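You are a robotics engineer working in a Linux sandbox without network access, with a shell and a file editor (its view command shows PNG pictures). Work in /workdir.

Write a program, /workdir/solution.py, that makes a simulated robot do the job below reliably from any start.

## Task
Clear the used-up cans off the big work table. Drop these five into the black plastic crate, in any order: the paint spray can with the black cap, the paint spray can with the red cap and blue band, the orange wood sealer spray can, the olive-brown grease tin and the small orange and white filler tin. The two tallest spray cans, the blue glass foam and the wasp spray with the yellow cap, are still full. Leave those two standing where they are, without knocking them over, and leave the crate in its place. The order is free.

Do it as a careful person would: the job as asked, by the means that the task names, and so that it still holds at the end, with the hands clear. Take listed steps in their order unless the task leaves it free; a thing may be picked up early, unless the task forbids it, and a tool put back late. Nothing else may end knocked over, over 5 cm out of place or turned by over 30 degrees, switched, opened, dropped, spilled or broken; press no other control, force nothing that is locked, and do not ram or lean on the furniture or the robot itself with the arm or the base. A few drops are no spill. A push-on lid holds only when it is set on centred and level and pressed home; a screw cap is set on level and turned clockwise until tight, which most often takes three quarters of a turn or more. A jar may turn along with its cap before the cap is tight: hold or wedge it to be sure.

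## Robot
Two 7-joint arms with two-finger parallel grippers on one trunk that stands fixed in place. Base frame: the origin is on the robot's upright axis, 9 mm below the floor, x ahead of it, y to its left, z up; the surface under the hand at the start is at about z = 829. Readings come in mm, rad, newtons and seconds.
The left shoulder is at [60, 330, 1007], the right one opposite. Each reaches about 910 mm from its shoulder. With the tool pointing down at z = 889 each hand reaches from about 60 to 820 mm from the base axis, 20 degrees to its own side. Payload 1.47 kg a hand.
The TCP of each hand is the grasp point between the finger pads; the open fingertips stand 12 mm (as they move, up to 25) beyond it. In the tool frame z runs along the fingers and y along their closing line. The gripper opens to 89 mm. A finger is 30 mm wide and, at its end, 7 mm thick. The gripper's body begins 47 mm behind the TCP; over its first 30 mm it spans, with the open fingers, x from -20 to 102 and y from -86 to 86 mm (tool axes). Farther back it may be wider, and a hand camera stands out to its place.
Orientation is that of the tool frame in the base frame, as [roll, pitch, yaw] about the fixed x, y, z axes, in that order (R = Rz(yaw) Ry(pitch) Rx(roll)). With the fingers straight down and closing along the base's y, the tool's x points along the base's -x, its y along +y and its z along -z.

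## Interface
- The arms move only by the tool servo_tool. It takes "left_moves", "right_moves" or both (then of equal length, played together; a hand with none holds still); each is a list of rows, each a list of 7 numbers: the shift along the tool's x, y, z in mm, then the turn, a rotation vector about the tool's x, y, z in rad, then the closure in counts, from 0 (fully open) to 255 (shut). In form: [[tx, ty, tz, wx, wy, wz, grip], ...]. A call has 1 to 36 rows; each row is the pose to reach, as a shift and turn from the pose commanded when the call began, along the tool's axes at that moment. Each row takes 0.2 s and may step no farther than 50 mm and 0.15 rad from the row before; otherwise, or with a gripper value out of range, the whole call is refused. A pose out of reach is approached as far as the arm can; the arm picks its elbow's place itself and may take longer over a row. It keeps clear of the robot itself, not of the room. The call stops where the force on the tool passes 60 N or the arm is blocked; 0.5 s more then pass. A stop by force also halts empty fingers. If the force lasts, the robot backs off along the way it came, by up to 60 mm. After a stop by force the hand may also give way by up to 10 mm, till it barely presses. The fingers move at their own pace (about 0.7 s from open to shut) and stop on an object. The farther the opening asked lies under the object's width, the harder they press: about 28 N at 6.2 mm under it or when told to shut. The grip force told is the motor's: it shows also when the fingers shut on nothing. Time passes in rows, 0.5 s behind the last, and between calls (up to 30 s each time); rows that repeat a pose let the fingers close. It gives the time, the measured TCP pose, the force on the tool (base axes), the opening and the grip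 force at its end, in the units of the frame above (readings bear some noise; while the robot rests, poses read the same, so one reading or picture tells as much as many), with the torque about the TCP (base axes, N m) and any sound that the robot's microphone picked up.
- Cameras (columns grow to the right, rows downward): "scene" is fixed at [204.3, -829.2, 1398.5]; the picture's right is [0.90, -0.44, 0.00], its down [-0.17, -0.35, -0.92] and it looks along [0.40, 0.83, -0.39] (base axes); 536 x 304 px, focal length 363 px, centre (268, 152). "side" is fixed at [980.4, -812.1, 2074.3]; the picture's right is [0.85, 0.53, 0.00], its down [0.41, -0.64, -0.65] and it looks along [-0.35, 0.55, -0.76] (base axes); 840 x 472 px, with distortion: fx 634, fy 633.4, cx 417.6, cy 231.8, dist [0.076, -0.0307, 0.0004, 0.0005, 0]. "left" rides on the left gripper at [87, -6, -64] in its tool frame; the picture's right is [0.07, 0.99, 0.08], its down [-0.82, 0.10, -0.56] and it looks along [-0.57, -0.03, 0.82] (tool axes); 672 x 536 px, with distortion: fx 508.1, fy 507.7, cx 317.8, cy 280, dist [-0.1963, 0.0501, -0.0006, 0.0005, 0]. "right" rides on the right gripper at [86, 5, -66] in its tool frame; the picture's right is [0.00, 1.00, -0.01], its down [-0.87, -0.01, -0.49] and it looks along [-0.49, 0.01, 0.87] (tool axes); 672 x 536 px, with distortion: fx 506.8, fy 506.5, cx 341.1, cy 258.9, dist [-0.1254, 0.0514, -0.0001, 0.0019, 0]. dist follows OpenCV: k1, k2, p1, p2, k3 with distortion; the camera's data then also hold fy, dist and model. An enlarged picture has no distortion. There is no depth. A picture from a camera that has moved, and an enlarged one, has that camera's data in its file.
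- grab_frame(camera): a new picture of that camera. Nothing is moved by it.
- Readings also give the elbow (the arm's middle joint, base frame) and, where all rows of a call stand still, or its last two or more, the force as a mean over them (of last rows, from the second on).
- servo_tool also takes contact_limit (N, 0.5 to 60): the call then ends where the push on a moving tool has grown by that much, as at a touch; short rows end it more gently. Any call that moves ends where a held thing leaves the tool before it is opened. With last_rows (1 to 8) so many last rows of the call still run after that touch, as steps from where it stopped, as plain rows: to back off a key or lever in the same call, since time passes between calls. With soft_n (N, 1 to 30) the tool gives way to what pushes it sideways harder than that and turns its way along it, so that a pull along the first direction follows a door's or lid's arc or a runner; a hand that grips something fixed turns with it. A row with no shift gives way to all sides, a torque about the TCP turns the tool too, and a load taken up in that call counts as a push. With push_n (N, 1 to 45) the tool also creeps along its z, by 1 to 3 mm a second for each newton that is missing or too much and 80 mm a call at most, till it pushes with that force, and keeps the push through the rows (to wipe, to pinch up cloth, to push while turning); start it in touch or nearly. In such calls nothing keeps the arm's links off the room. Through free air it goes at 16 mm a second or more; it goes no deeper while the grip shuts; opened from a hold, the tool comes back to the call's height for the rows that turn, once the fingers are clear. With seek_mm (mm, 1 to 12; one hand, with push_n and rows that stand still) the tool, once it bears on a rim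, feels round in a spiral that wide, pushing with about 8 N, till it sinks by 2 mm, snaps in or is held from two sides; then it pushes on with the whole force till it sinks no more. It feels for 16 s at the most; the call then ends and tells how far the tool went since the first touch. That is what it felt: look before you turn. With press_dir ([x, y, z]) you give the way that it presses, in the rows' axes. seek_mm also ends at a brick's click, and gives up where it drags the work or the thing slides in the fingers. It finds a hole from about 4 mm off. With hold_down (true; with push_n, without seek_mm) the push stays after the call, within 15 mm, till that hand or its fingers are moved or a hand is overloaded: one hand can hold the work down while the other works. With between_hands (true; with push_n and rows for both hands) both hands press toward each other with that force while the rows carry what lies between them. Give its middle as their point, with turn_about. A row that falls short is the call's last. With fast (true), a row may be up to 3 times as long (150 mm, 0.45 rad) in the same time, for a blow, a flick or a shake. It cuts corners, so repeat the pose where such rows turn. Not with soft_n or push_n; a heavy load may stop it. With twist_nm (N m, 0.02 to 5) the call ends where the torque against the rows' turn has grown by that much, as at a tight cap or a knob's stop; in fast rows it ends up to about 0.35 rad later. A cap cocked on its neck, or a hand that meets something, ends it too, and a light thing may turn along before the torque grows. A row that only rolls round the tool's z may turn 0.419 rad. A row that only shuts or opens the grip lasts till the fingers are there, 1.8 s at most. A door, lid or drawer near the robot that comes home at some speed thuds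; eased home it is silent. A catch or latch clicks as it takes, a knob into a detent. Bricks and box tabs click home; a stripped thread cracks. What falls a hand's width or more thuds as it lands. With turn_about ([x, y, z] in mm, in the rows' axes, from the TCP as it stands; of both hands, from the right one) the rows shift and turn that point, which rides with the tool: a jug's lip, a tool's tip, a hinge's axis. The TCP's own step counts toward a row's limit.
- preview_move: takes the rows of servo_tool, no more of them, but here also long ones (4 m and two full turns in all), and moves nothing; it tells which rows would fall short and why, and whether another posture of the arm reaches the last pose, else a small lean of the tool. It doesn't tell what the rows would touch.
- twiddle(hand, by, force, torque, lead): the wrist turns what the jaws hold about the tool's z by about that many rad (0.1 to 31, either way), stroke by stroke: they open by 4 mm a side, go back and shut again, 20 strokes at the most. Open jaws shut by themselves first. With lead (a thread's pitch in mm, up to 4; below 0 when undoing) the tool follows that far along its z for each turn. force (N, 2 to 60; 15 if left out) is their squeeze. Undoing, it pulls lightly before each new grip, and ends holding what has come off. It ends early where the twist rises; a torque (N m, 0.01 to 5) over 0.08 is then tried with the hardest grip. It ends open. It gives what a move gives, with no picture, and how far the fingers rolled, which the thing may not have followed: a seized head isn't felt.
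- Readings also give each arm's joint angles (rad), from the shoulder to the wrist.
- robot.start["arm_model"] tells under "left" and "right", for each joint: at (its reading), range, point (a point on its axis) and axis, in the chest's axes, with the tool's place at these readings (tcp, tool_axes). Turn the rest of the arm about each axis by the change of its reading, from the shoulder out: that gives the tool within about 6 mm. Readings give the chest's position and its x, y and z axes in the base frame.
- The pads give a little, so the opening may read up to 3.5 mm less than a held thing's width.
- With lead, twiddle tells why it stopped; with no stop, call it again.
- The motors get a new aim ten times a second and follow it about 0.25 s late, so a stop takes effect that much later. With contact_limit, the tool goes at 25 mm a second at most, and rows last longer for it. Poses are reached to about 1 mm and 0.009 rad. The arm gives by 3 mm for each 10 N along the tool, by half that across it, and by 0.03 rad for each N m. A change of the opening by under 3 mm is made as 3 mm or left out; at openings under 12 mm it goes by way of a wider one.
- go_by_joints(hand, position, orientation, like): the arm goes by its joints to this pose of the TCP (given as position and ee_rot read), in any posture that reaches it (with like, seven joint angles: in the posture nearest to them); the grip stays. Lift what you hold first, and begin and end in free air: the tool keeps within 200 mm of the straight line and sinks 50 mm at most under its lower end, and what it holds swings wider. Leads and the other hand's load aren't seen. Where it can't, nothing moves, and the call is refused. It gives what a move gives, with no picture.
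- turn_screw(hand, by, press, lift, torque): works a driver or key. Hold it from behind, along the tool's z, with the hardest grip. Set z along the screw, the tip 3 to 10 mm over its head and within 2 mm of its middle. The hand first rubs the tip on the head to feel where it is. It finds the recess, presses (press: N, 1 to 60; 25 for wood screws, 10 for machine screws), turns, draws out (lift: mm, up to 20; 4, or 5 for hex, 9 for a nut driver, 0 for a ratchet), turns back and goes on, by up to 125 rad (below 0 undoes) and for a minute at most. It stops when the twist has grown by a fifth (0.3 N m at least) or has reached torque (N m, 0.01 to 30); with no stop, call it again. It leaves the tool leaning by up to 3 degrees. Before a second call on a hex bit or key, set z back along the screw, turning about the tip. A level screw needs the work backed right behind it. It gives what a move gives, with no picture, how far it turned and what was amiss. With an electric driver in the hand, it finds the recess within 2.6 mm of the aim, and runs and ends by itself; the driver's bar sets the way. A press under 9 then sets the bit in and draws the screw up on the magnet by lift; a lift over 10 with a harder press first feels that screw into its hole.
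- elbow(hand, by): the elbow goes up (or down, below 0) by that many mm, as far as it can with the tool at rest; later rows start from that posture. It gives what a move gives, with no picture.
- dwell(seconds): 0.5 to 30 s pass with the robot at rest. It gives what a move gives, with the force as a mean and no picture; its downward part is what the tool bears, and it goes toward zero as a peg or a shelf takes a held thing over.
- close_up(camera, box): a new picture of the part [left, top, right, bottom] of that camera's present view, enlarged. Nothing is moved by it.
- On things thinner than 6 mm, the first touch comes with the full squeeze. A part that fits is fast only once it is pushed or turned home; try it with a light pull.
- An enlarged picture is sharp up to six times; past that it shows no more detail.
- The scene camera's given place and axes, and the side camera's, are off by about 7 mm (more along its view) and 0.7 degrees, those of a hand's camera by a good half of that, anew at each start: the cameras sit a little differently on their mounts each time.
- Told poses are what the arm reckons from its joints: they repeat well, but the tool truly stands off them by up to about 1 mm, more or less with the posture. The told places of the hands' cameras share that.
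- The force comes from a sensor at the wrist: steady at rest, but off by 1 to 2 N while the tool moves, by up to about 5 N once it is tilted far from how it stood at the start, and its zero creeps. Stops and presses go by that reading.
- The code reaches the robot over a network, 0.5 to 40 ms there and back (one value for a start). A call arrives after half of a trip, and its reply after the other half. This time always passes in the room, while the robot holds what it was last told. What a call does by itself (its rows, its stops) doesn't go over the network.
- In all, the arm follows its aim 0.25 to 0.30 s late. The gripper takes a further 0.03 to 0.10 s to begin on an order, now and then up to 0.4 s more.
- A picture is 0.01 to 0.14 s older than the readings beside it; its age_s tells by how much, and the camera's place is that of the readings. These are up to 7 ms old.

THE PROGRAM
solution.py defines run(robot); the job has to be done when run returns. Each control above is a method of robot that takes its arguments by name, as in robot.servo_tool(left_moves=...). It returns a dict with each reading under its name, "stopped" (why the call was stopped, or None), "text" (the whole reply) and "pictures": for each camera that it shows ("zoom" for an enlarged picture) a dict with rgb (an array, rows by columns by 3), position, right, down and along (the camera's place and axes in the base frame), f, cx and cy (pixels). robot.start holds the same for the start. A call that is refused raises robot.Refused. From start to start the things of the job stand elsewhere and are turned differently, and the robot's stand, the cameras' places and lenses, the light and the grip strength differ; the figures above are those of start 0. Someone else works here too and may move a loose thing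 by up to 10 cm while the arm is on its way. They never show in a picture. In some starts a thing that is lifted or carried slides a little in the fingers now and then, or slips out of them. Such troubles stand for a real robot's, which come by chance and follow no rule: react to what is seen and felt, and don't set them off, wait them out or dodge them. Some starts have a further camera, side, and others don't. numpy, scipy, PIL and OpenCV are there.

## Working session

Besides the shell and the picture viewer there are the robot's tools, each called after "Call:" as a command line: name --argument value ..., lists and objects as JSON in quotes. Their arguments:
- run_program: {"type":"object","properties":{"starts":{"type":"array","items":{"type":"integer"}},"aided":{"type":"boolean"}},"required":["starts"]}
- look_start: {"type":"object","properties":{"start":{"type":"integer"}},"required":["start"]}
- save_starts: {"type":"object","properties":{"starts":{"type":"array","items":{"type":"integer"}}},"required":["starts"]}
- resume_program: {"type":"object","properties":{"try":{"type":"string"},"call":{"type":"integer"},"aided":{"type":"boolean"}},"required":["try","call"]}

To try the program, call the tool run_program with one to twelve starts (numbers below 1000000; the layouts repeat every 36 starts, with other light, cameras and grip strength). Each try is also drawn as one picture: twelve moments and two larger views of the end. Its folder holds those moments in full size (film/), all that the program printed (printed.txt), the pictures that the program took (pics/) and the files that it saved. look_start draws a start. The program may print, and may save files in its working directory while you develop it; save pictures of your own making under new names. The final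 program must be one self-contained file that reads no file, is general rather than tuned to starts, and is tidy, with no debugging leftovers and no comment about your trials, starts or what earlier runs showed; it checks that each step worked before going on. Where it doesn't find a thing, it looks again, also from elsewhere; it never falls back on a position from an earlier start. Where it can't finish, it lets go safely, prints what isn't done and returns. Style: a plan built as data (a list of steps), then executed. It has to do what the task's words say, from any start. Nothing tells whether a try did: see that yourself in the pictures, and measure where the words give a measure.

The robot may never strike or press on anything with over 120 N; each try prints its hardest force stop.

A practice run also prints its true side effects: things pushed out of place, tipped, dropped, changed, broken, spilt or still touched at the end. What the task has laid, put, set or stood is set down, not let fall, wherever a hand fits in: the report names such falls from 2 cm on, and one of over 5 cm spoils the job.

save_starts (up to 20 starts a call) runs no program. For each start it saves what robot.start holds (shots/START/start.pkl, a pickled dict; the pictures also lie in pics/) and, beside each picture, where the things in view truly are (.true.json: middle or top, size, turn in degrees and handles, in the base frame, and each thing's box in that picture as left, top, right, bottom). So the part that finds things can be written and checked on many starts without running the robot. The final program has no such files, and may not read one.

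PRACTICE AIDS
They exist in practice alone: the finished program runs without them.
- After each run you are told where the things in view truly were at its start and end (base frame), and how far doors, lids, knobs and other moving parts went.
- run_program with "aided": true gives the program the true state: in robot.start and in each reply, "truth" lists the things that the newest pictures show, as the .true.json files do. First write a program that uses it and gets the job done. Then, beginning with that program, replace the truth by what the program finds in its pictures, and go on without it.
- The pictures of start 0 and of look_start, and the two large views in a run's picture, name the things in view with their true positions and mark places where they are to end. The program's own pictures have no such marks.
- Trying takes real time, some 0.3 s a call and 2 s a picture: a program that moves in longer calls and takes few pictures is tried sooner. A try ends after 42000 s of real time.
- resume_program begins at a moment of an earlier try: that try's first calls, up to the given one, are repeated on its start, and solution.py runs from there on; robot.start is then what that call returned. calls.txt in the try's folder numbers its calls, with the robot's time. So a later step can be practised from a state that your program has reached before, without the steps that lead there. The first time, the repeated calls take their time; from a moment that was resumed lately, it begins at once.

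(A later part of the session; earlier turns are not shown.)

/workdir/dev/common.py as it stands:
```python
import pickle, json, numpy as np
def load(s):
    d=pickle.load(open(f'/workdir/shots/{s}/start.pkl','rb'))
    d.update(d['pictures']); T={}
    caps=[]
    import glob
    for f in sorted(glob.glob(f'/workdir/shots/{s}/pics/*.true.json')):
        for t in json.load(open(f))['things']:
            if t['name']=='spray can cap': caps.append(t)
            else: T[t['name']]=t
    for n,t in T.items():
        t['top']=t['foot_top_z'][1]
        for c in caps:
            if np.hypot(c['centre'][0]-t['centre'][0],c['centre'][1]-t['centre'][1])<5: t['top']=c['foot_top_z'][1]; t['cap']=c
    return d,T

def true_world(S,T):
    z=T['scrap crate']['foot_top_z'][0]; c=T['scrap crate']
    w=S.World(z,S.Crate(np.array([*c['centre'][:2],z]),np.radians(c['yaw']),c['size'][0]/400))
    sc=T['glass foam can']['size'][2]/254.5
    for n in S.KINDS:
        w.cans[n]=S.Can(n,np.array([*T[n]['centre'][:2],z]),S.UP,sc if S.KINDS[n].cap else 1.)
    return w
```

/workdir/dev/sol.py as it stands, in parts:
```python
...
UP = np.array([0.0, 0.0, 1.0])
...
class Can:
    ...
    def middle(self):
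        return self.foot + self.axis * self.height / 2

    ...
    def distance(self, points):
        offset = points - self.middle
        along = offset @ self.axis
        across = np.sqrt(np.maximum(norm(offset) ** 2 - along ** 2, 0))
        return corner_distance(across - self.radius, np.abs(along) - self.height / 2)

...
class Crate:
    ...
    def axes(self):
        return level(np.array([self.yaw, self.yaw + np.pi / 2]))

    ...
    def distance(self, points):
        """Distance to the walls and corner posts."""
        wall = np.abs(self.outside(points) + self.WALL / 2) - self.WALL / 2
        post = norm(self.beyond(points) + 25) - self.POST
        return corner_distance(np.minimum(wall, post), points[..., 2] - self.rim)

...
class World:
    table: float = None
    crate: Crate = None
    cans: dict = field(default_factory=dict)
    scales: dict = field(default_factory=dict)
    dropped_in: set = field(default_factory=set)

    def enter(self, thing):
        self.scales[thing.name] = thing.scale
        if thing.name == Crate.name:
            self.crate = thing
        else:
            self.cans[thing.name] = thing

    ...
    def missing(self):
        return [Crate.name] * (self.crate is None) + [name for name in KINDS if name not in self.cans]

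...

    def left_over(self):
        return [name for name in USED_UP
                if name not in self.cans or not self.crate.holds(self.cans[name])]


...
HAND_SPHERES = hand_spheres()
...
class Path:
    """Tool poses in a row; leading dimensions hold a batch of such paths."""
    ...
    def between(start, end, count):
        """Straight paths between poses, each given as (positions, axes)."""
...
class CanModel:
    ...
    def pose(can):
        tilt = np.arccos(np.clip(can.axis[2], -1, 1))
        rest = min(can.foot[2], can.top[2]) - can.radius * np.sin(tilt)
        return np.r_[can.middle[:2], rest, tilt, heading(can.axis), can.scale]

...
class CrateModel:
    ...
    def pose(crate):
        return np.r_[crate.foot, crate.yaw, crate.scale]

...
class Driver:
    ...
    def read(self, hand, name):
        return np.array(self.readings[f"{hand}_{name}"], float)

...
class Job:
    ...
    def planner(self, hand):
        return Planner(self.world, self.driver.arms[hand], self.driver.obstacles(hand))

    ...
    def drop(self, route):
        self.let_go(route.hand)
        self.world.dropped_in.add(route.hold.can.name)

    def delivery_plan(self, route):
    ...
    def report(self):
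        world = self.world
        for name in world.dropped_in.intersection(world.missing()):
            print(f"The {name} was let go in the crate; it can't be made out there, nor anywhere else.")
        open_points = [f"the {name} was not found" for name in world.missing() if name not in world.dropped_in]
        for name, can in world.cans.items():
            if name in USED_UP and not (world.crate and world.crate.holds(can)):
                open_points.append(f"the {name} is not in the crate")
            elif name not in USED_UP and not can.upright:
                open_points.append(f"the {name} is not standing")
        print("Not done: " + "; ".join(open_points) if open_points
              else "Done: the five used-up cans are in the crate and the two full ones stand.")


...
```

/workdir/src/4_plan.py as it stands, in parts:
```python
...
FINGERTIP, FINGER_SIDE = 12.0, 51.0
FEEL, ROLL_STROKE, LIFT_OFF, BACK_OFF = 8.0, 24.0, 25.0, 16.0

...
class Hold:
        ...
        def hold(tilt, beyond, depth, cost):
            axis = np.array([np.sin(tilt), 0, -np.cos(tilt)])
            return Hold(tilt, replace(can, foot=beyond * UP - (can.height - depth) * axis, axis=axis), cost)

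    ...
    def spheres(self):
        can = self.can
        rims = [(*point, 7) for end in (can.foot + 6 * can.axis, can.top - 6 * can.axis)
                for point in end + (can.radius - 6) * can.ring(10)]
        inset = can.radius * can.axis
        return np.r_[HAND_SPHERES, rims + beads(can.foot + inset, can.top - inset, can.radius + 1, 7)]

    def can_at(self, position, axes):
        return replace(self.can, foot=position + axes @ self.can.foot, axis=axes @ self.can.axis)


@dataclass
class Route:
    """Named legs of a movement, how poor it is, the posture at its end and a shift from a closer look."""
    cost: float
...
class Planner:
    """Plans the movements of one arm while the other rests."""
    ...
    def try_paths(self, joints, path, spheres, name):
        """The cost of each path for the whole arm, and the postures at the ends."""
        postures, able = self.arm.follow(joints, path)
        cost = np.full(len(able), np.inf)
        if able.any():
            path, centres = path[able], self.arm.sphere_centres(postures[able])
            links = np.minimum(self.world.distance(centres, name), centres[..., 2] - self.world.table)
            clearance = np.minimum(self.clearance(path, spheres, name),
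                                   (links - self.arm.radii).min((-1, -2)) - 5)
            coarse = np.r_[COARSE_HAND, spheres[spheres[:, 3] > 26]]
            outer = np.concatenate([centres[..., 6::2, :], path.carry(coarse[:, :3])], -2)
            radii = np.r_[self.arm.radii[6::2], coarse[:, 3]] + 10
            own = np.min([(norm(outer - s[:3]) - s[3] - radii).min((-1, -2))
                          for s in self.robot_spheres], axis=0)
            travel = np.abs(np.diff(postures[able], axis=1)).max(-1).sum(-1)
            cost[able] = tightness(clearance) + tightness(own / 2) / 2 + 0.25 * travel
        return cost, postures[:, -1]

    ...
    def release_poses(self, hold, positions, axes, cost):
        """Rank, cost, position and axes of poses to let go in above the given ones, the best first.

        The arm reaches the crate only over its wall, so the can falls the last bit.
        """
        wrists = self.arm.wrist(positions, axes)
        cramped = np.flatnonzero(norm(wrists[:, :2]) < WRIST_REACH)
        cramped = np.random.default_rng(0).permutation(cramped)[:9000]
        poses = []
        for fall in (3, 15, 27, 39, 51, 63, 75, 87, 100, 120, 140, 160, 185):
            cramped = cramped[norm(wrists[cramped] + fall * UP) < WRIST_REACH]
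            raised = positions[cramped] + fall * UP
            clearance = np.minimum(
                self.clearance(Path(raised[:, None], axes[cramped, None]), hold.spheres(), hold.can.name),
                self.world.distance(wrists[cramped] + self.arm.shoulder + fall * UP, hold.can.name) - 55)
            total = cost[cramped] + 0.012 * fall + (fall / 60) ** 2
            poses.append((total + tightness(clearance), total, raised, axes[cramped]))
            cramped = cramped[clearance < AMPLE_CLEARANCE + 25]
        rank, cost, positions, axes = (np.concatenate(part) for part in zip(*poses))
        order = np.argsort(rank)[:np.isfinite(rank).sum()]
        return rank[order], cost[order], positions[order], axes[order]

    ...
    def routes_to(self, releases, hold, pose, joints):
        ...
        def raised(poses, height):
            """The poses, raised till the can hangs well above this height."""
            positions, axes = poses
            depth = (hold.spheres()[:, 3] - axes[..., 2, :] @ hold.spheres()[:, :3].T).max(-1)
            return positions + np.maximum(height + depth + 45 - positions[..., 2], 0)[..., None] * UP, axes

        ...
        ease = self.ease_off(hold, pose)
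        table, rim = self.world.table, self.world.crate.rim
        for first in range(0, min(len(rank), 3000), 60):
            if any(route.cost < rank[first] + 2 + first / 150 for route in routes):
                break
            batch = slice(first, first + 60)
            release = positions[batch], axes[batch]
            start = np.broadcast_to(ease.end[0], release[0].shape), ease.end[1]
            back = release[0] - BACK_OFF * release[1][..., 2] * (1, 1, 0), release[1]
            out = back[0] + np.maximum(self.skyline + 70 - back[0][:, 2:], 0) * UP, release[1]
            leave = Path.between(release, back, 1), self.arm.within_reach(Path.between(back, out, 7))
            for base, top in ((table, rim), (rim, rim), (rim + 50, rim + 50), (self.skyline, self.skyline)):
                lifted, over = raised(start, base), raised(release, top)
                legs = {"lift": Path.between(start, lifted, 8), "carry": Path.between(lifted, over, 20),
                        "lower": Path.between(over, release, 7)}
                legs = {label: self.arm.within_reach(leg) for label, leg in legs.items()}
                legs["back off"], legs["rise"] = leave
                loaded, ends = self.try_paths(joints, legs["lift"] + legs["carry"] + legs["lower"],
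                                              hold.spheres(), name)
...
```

Call:
resume_program --try "029_start56" --call 131 --aided true

```text
start 56: the program ran to its end; ended at 258 s after 17 calls; force stops 0; side effects: none; picture: runs/031_start56/film.png
truly, at the start (base frame, mm): black paint can middle [403.0, 224.0, 916.0], turned 66.0 degrees; scrap crate middle [858.0, 33.0, 903.0], turned -87.0 degrees; red paint can middle [526.0, -437.0, 926.0], turned 96.0 degrees; wood sealer can middle [563.0, 179.0, 924.0], turned -56.0 degrees; grease tin middle [398.0, 57.0, 899.0], turned 105.0 degrees; filler tin middle [537.0, -99.0, 889.0], turned 60.0 degrees; glass foam can middle [763.0, 291.0, 959.0], turned -77.0 degrees; wasp spray can middle [435.0, -76.0, 956.0], turned -22.0 degrees; spray can cap middle [403.0, 224.0, 999.0], turned 66.0 degrees; spray can cap middle [435.0, -76.0, 1080.0], turned -22.0 degrees; spray can cap middle [526.0, -437.0, 1021.0], turned 96.0 degrees; spray can cap middle [563.0, 179.0, 1016.0], turned -56.0 degrees
truly, at the end (base frame, mm): black paint can middle [782.0, 153.0, 927.0], turned 180.0 degrees; scrap crate middle [858.0, 33.0, 903.0], turned -87.0 degrees; red paint can middle [794.0, -1.0, 938.0], turned 89.0 degrees; wood sealer can middle [563.0, 179.0, 924.0], turned -56.0 degrees; grease tin middle [868.0, 119.0, 910.0], turned 127.0 degrees; filler tin middle [858.0, -53.0, 900.0], turned -20.0 degrees; glass foam can middle [763.0, 291.0, 959.0], turned -77.0 degrees; wasp spray can middle [435.0, -76.0, 956.0], turned -22.0 degrees; spray can cap middle [783.0, 150.0, 1008.0], turned -179.0 degrees; spray can cap middle [763.0, 291.0, 1086.0], turned -77.0 degrees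; spray can cap middle [794.0, -1.0, 1032.0], turned 89.0 degrees; spray can cap middle [563.0, 179.0, 1016.0], turned -56.0 degrees; spray can cap middle [435.0, -76.0, 1080.0], turned -22.0 degrees; left screw middle [1108.0, 169.0, 899.0], slid to 0.0 (shut 0.0, open 22.0); right screw middle [1113.0, 109.0, 899.0], slid to 0.0 (shut 0.0, open 22.0); teal drill middle [1126.0, 302.0, 955.0], turned 3.0 degrees
truly, parts that move: left screw slides from 0 (shut) to 22 (open) mm: 0 at the start, 0 to 0 on the way, 0 at the end; right screw slides from 0 (shut) to 22 (open) mm: 0 at the start, 0 to 0 on the way, 0 at the end; nail slides from 0 (shut) to 22 (open) mm: 0 at the start, 0 to 0 on the way, 0 at the end
None [('black paint can', [783.0, 152.0, 927.0], 0, [69.0, 69.0, 184.0]), ('spray can cap', [784.0, 151.0, 1011.0], 0, [69.0, 69.0, 52.0]), ('spray can cap', [794.0, -1.0, 1032.0], 0, [69.0, 69.0, 52.0]), ('spray can cap', [763.0, 291.0, 1086.0], 0, [69.0, 69.0, 52.0]), ('spray can cap', [563.0, 179.0, 1016.0], 0, [69.0, 69.0, 52.0])]
([777.2, 137.7, 1022.5], [0.3, 0.9, 0.2], 88.8, []) [('black paint can', [783.0, 152.0, 927.0], 0, [69.0, 69.0, 184.0]), ('spray can cap', [784.0, 151.0, 1011.0], 0, [69.0, 69.0, 52.0]), ('spray can cap', [794.0, -1.0, 1032.0], 0, [69.0, 69.0, 52.0]), ('spray can cap', [763.0, 291.0, 1086.0], 0, [69.0, 69.0, 52.0]), ('spray can cap', [563.0, 179.0, 1016.0], 0, [69.0, 69.0, 52.0])]
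([764.5, 132.1, 1022.9], [0.3, 0.7, 0.2], 88.8, []) [('black paint can', [782.0, 152.0, 927.0], 1, [69.0, 69.0, 184.0]), ('spray can cap', [781.0, 151.0, 1011.0], 1, [69.0, 69.0, 52.0]), ('spray can cap', [794.0, -1.0, 1032.0], 0, [69.0, 69.0, 52.0]), ('spray can cap', [763.0, 291.0, 1086.0], 0, [69.0, 69.0, 52.0]), ('spray can cap', [563.0, 179.0, 1016.0], 0, [69.0, 69.0, 52.0])]
([764.1, 132.1, 1062.5], [0.0, 0.2, -0.2], 88.8, []) [('black paint can', [782.0, 153.0, 927.0], 0, [69.0, 69.0, 184.0]), ('spray can cap', [783.0, 150.0, 1008.0], 3, [69.0, 69.0, 52.0]), ('spray can cap', [794.0, -1.0, 1032.0], 0, [69.0, 69.0, 52.0]), ('spray can cap', [763.0, 291.0, 1086.0], 0, [69.0, 69.0, 52.0]), ('spray can cap', [563.0, 179.0, 1016.0], 0, [69.0, 69.0, 52.0]), ('spray can cap', [435.0, -76.0, 1080.0], 0, [69.0, 69.0, 52.0])]
([763.8, 132.4, 1102.5], [0.4, 0.0, -0.4], 88.8, []) [('black paint can', [782.0, 153.0, 927.0], 0, [69.0, 69.0, 184.0]), ('spray can cap', [783.0, 150.0, 1008.0], 3, [69.0, 69.0, 52.0]), ('spray can cap', [794.0, -1.0, 1032.0], 0, [69.0, 69.0, 52.0]), ('spray can cap', [763.0, 291.0, 1086.0], 0, [69.0, 69.0, 52.0]), ('spray can cap', [563.0, 179.0, 1016.0], 0, [69.0, 69.0, 52.0]), ('spray can cap', [435.0, -76.0, 1080.0], 0, [69.0, 69.0, 52.0])]
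([764.1, 132.7, 1143.0], [0.1, 0.3, -0.3], 88.8, []) [('black paint can', [782.0, 153.0, 927.0], 0, [69.0, 69.0, 184.0]), ('spray can cap', [783.0, 150.0, 1008.0], 3, [69.0, 69.0, 52.0]), ('spray can cap', [763.0, 291.0, 1086.0], 0, [69.0, 69.0, 52.0]), ('spray can cap', [794.0, -1.0, 1032.0], 0, [69.0, 69.0, 52.0]), ('spray can cap', [563.0, 179.0, 1016.0], 0, [69.0, 69.0, 52.0]), ('spray can cap', [435.0, -76.0, 1080.0], 0, [69.0, 69.0, 52.0])]
```

```bash
cd /workdir/dev; cat tp.py; cat px2.py; cat build.sh
```

```text
import os; os.environ['OMP_NUM_THREADS']='1'
import sol as S, sys, time
from sol import *
from common import *
def job_for(s):
    d,T=load(s); j=Job(type('R',(),{'start':d,'Refused':KeyError})); j.world=true_world(S,T); dr=j.driver; dr.readings=dict(d)
    for h in HANDS:
        p,a=dr.arms[h].tool_pose(HOME_POSTURE)
        dr.readings.update({h+'_position':p,h+'_ee_rot':Rotation.from_matrix(a).as_euler('xyz'),h+'_joint angles':HOME_POSTURE})
    return j
if __name__=='__main__':
  for s in map(int,sys.argv[1:]):
    j=job_for(s); w=j.world; t=time.time()
    print(s,w.crate.foot[:2].astype(int),end=' ')
    while w.left_over():
        r,dl=j.choose_pick()
        if not r: print('   NO PICK',w.left_over()); break
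        can=r.hold.can_at(*dl.legs['lower'].end); n=can.name
        if can.upright: new=replace(can,foot=np.r_[can.foot[:2],w.crate.floor if w.crate.outside(can.foot)<0 else w.table])
        else: ax=level(heading(can.axis)); new=replace(can,axis=ax,foot=np.r_[can.middle[:2],w.crate.floor+can.radius]-ax*can.height/2)
        gap=w.distance(np.linspace(new.foot+20*new.axis,new.top-20*new.axis,7),n).min()-can.radius
        print(f'{n[0]}{r.hand[0]} {r.cost:.0f}/{dl.cost:.0f} f{can.middle[2]-new.middle[2]:.0f}{"" if can.upright else "LY"}'+(f' g{gap:.0f}' if gap<8 else ''),end='|',flush=True)
        w.cans[n]=new
    print(f' t{time.time()-t:.0f}'); pickle.dump(w,open(f'/tmp/w{s}.pkl','wb'))
from tp import *
import multiprocessing as mp, inspect, textwrap
base=Planner.landings; routes0=Job.routes
src=textwrap.dedent(inspect.getsource(Job.choose_pick)).replace('0.5 * bool(can.cap)','PRIOR(self,can,routes)'); exec(src,S.__dict__); Job.choose_pick=S.choose_pick
def sim(s,P,cache):
    def landings(self,can,lying):
        sp,h,c=base(self,can,lying); o=sp-self.world.crate.foot
        k='s' if can.cap else 't'
        return sp,h,c-P['x'+k]*o[:,0]-P['y'+k]*o[:,1]*HANDS[self.arm.hand]
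    Planner.landings=landings
    S.PRIOR=lambda self,can,routes: P['cap']*bool(can.cap)+P['far']*HANDS[min(routes,key=lambda r:r[0].cost)[0].hand]*self.world.crate.foot[1]/100+P['one']*len({r[0].hand for r in routes})
    j=job_for(s); w=j.world; res=[]
    def routes(self,kind,can):
        key=(can.name,tuple(w.left_over()))
        if key not in cache: cache[key]=[r[:20] for r in routes0(self,kind,can)]
        return cache[key]
    Job.routes=routes
    while w.left_over():
        r,dl=j.choose_pick()
        if not r: res+=[(n,'-',0,250,-50) for n in w.left_over()]; break
        can=r.hold.can_at(*dl.legs['lower'].end); n=can.name
        new=replace(can,foot=np.r_[can.foot[:2],w.crate.floor]); gap=w.distance(new.foot+40*UP,n)-can.radius
        res.append((n,r.hand,r.cost,can.foot[2]-w.crate.floor,gap)); w.cans[n]=new
    return res
def one(s):
    f=f'/tmp/pd{s}.pkl'; cache=pickle.load(open(f,'rb')) if os.path.exists(f) else {}
    out=[sim(s,P,cache) for P in PS]; pickle.dump(cache,open(f,'wb')); return out
D=dict(xs=0,ys=0,xt=0,yt=0,cap=.5,far=0,one=0)
PS=[{**D,**eval('dict('+a+')')} for a in sys.argv[1:]]
L=[0,2,4,5,7,9,11,12,14,16,17,18,19,20,21,23]
R=mp.Pool(2).map(one,L,1)
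for k,a in enumerate(sys.argv[1:]):
    sp=np.array([x[2:] for r in R for x in r[k] if KINDS[x[0]].cap]); tn=np.array([x[2:] for r in R for x in r[k] if not KINDS[x[0]].cap])
    print(a,f'| spray mean {sp[:,1].mean():.0f} >90:{(sp[:,1]>90).sum()} >110:{(sp[:,1]>110).sum()} g<6:{(sp[:,2]<6).sum()} | tin mean {tn[:,1].mean():.0f} >90:{(tn[:,1]>90).sum()} >110:{(tn[:,1]>110).sum()} g<6:{(tn[:,2]<6).sum()} | pick>2:{(np.r_[sp,tn][:,0]>2).sum()}',[s for s,r in zip(L,R) if any(x[3]>110 or x[4]<3 for x in r[k])])
#!/bin/bash
cd /workdir/src; python3 - <<'P'
import glob
open('/workdir/dev/sol.py','w').write('\n\n\n'.join(open(f).read().strip('\n') for f in sorted(glob.glob('[0-9]_*.py')))+'\n')
P
```

```bash
cd /workdir/dev; python3 - <<'E'
import re
s=open('px2.py').read()
s=s.replace("    Planner.landings=landings\n","    Planner.landings=landings; S.BACK_OFF=P['bo']\n").replace("far=0,one=0)","far=0,one=0,bo=16)").replace("L=[0,2,4,5,7,9,11,12,14,16,17,18,19,20,21,23]","L=[0,2,5,9,14,17,18,20]")
open('px3.py','w').write(s)
E
ls /tmp/pd*.pkl | head -3; time timeout 570 python3 px3.py bo=16 bo=36
```

```text
/tmp/pd0.pkl
/tmp/pd11.pkl
/tmp/pd12.pkl
bo=16 | spray mean 76 >90:5 >110:2 g<6:0 | tin mean 29 >90:0 >110:0 g<6:0 | pick>2:0 [2, 17]
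bo=36 | spray mean 77 >90:3 >110:2 g<6:1 | tin mean 37 >90:0 >110:0 g<6:0 | pick>2:0 [2, 17]
real	7m37.900s
user	14m43.876s
sys	0m9.224s
```

```bash
cd /workdir/src; python3 - <<'E'
def sub(f,a,b):
    s=open(f).read(); assert s.count(a)==1,(f,a,s.count(a)); open(f,'w').write(s.replace(a,b))
sub('4_plan.py',"8.0, 24.0, 25.0, 16.0","8.0, 24.0, 25.0, 39.0")
sub('4_plan.py','''axis=axes @ self.can.axis)
''','''axis=axes @ self.can.axis)

    def backed_off(self, positions, axes):
        """The poses drawn back level from the can, and well clear of a cap: rubbing up along it pulls it off."""
        return positions - (BACK_OFF if self.can.cap else BACK_OFF / 3) * axes[..., 2] * (1, 1, 0), axes
''')
sub('4_plan.py','''            clearance = np.minimum(
                self.clearance(Path(raised[:, None], axes[cramped, None]), hold.spheres(), hold.can.name),
                self.world.distance(wrists[cramped] + self.arm.shoulder + fall * UP, hold.can.name) - 55)
''','''            release = raised[:, None], axes[cramped, None]
            clearance = np.min([
                self.clearance(Path(*release), hold.spheres(), name),
                self.clearance(Path(*hold.backed_off(*release)), HAND_SPHERES, name),
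                self.world.distance(wrists[cramped] + self.arm.shoulder + fall * UP, name) - 55], axis=0)
''')
sub('4_plan.py',"        poses = []\n        for fall","        name, poses = hold.can.name, []\n        for fall")
sub('4_plan.py',"            back = release[0] - BACK_OFF * release[1][..., 2] * (1, 1, 0), release[1]\n","            back = hold.backed_off(*release)\n")
sub('4_plan.py',"Path.between(release, back, 1)","Path.between(release, back, 2)")
sub('1_things.py',"dropped_in: set = field(default_factory=set)","dropped_in: dict = field(default_factory=dict)")
sub('1_things.py','''    def left_over(self):''','''    def presumed(self):
        """This world, with cans that can't be made out standing where they were dropped."""
        return replace(self, cans={**self.dropped_in, **self.cans})

    def left_over(self):''')
sub('6_job.py',"Planner(self.world, self","Planner(self.world.presumed(), self")
sub('6_job.py',"        self.world.dropped_in.add(route.hold.can.name)\n",'''        can = route.hold.can_at(*self.driver.pose(route.hand))
        self.world.dropped_in[can.name] = replace(can, foot=np.r_[can.middle[:2], self.world.crate.floor], axis=UP)
''')
sub('6_job.py',"world.dropped_in.intersection(world.missing())","world.dropped_in.keys() - world.cans.keys()")
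E
cd ../dev; ./build.sh; cat sol.py hook.py > ../solution.py; (python3 tp.py 20 2 > o1.txt &  python3 tp.py 17 18 > o2.txt; wait); cat o1.txt o2.txt
```

```text
20 [858  33] gl 0/4 f15|fr 1/5 f51|rr 0/6 f51|bl 0/8 f100|wr 1/8 f51| t75
2 [850  52] gl 0/4 f27|fl 1/4 f39|bl 0/6 f63|rr 0/7 f63|wr 0/13 f120| t100
17 [864  -5] gr 1/4 f27|fl 1/6 f39|rr 0/6 f63|wr 0/8 f63|bl 0/18 f185 g8| t113
18 [ 842 -137] gr 0/3 f3|fr 0/4 f3|rr 0/7 f75|bl 0/6 f87|wl 0/8 f75| t27
```

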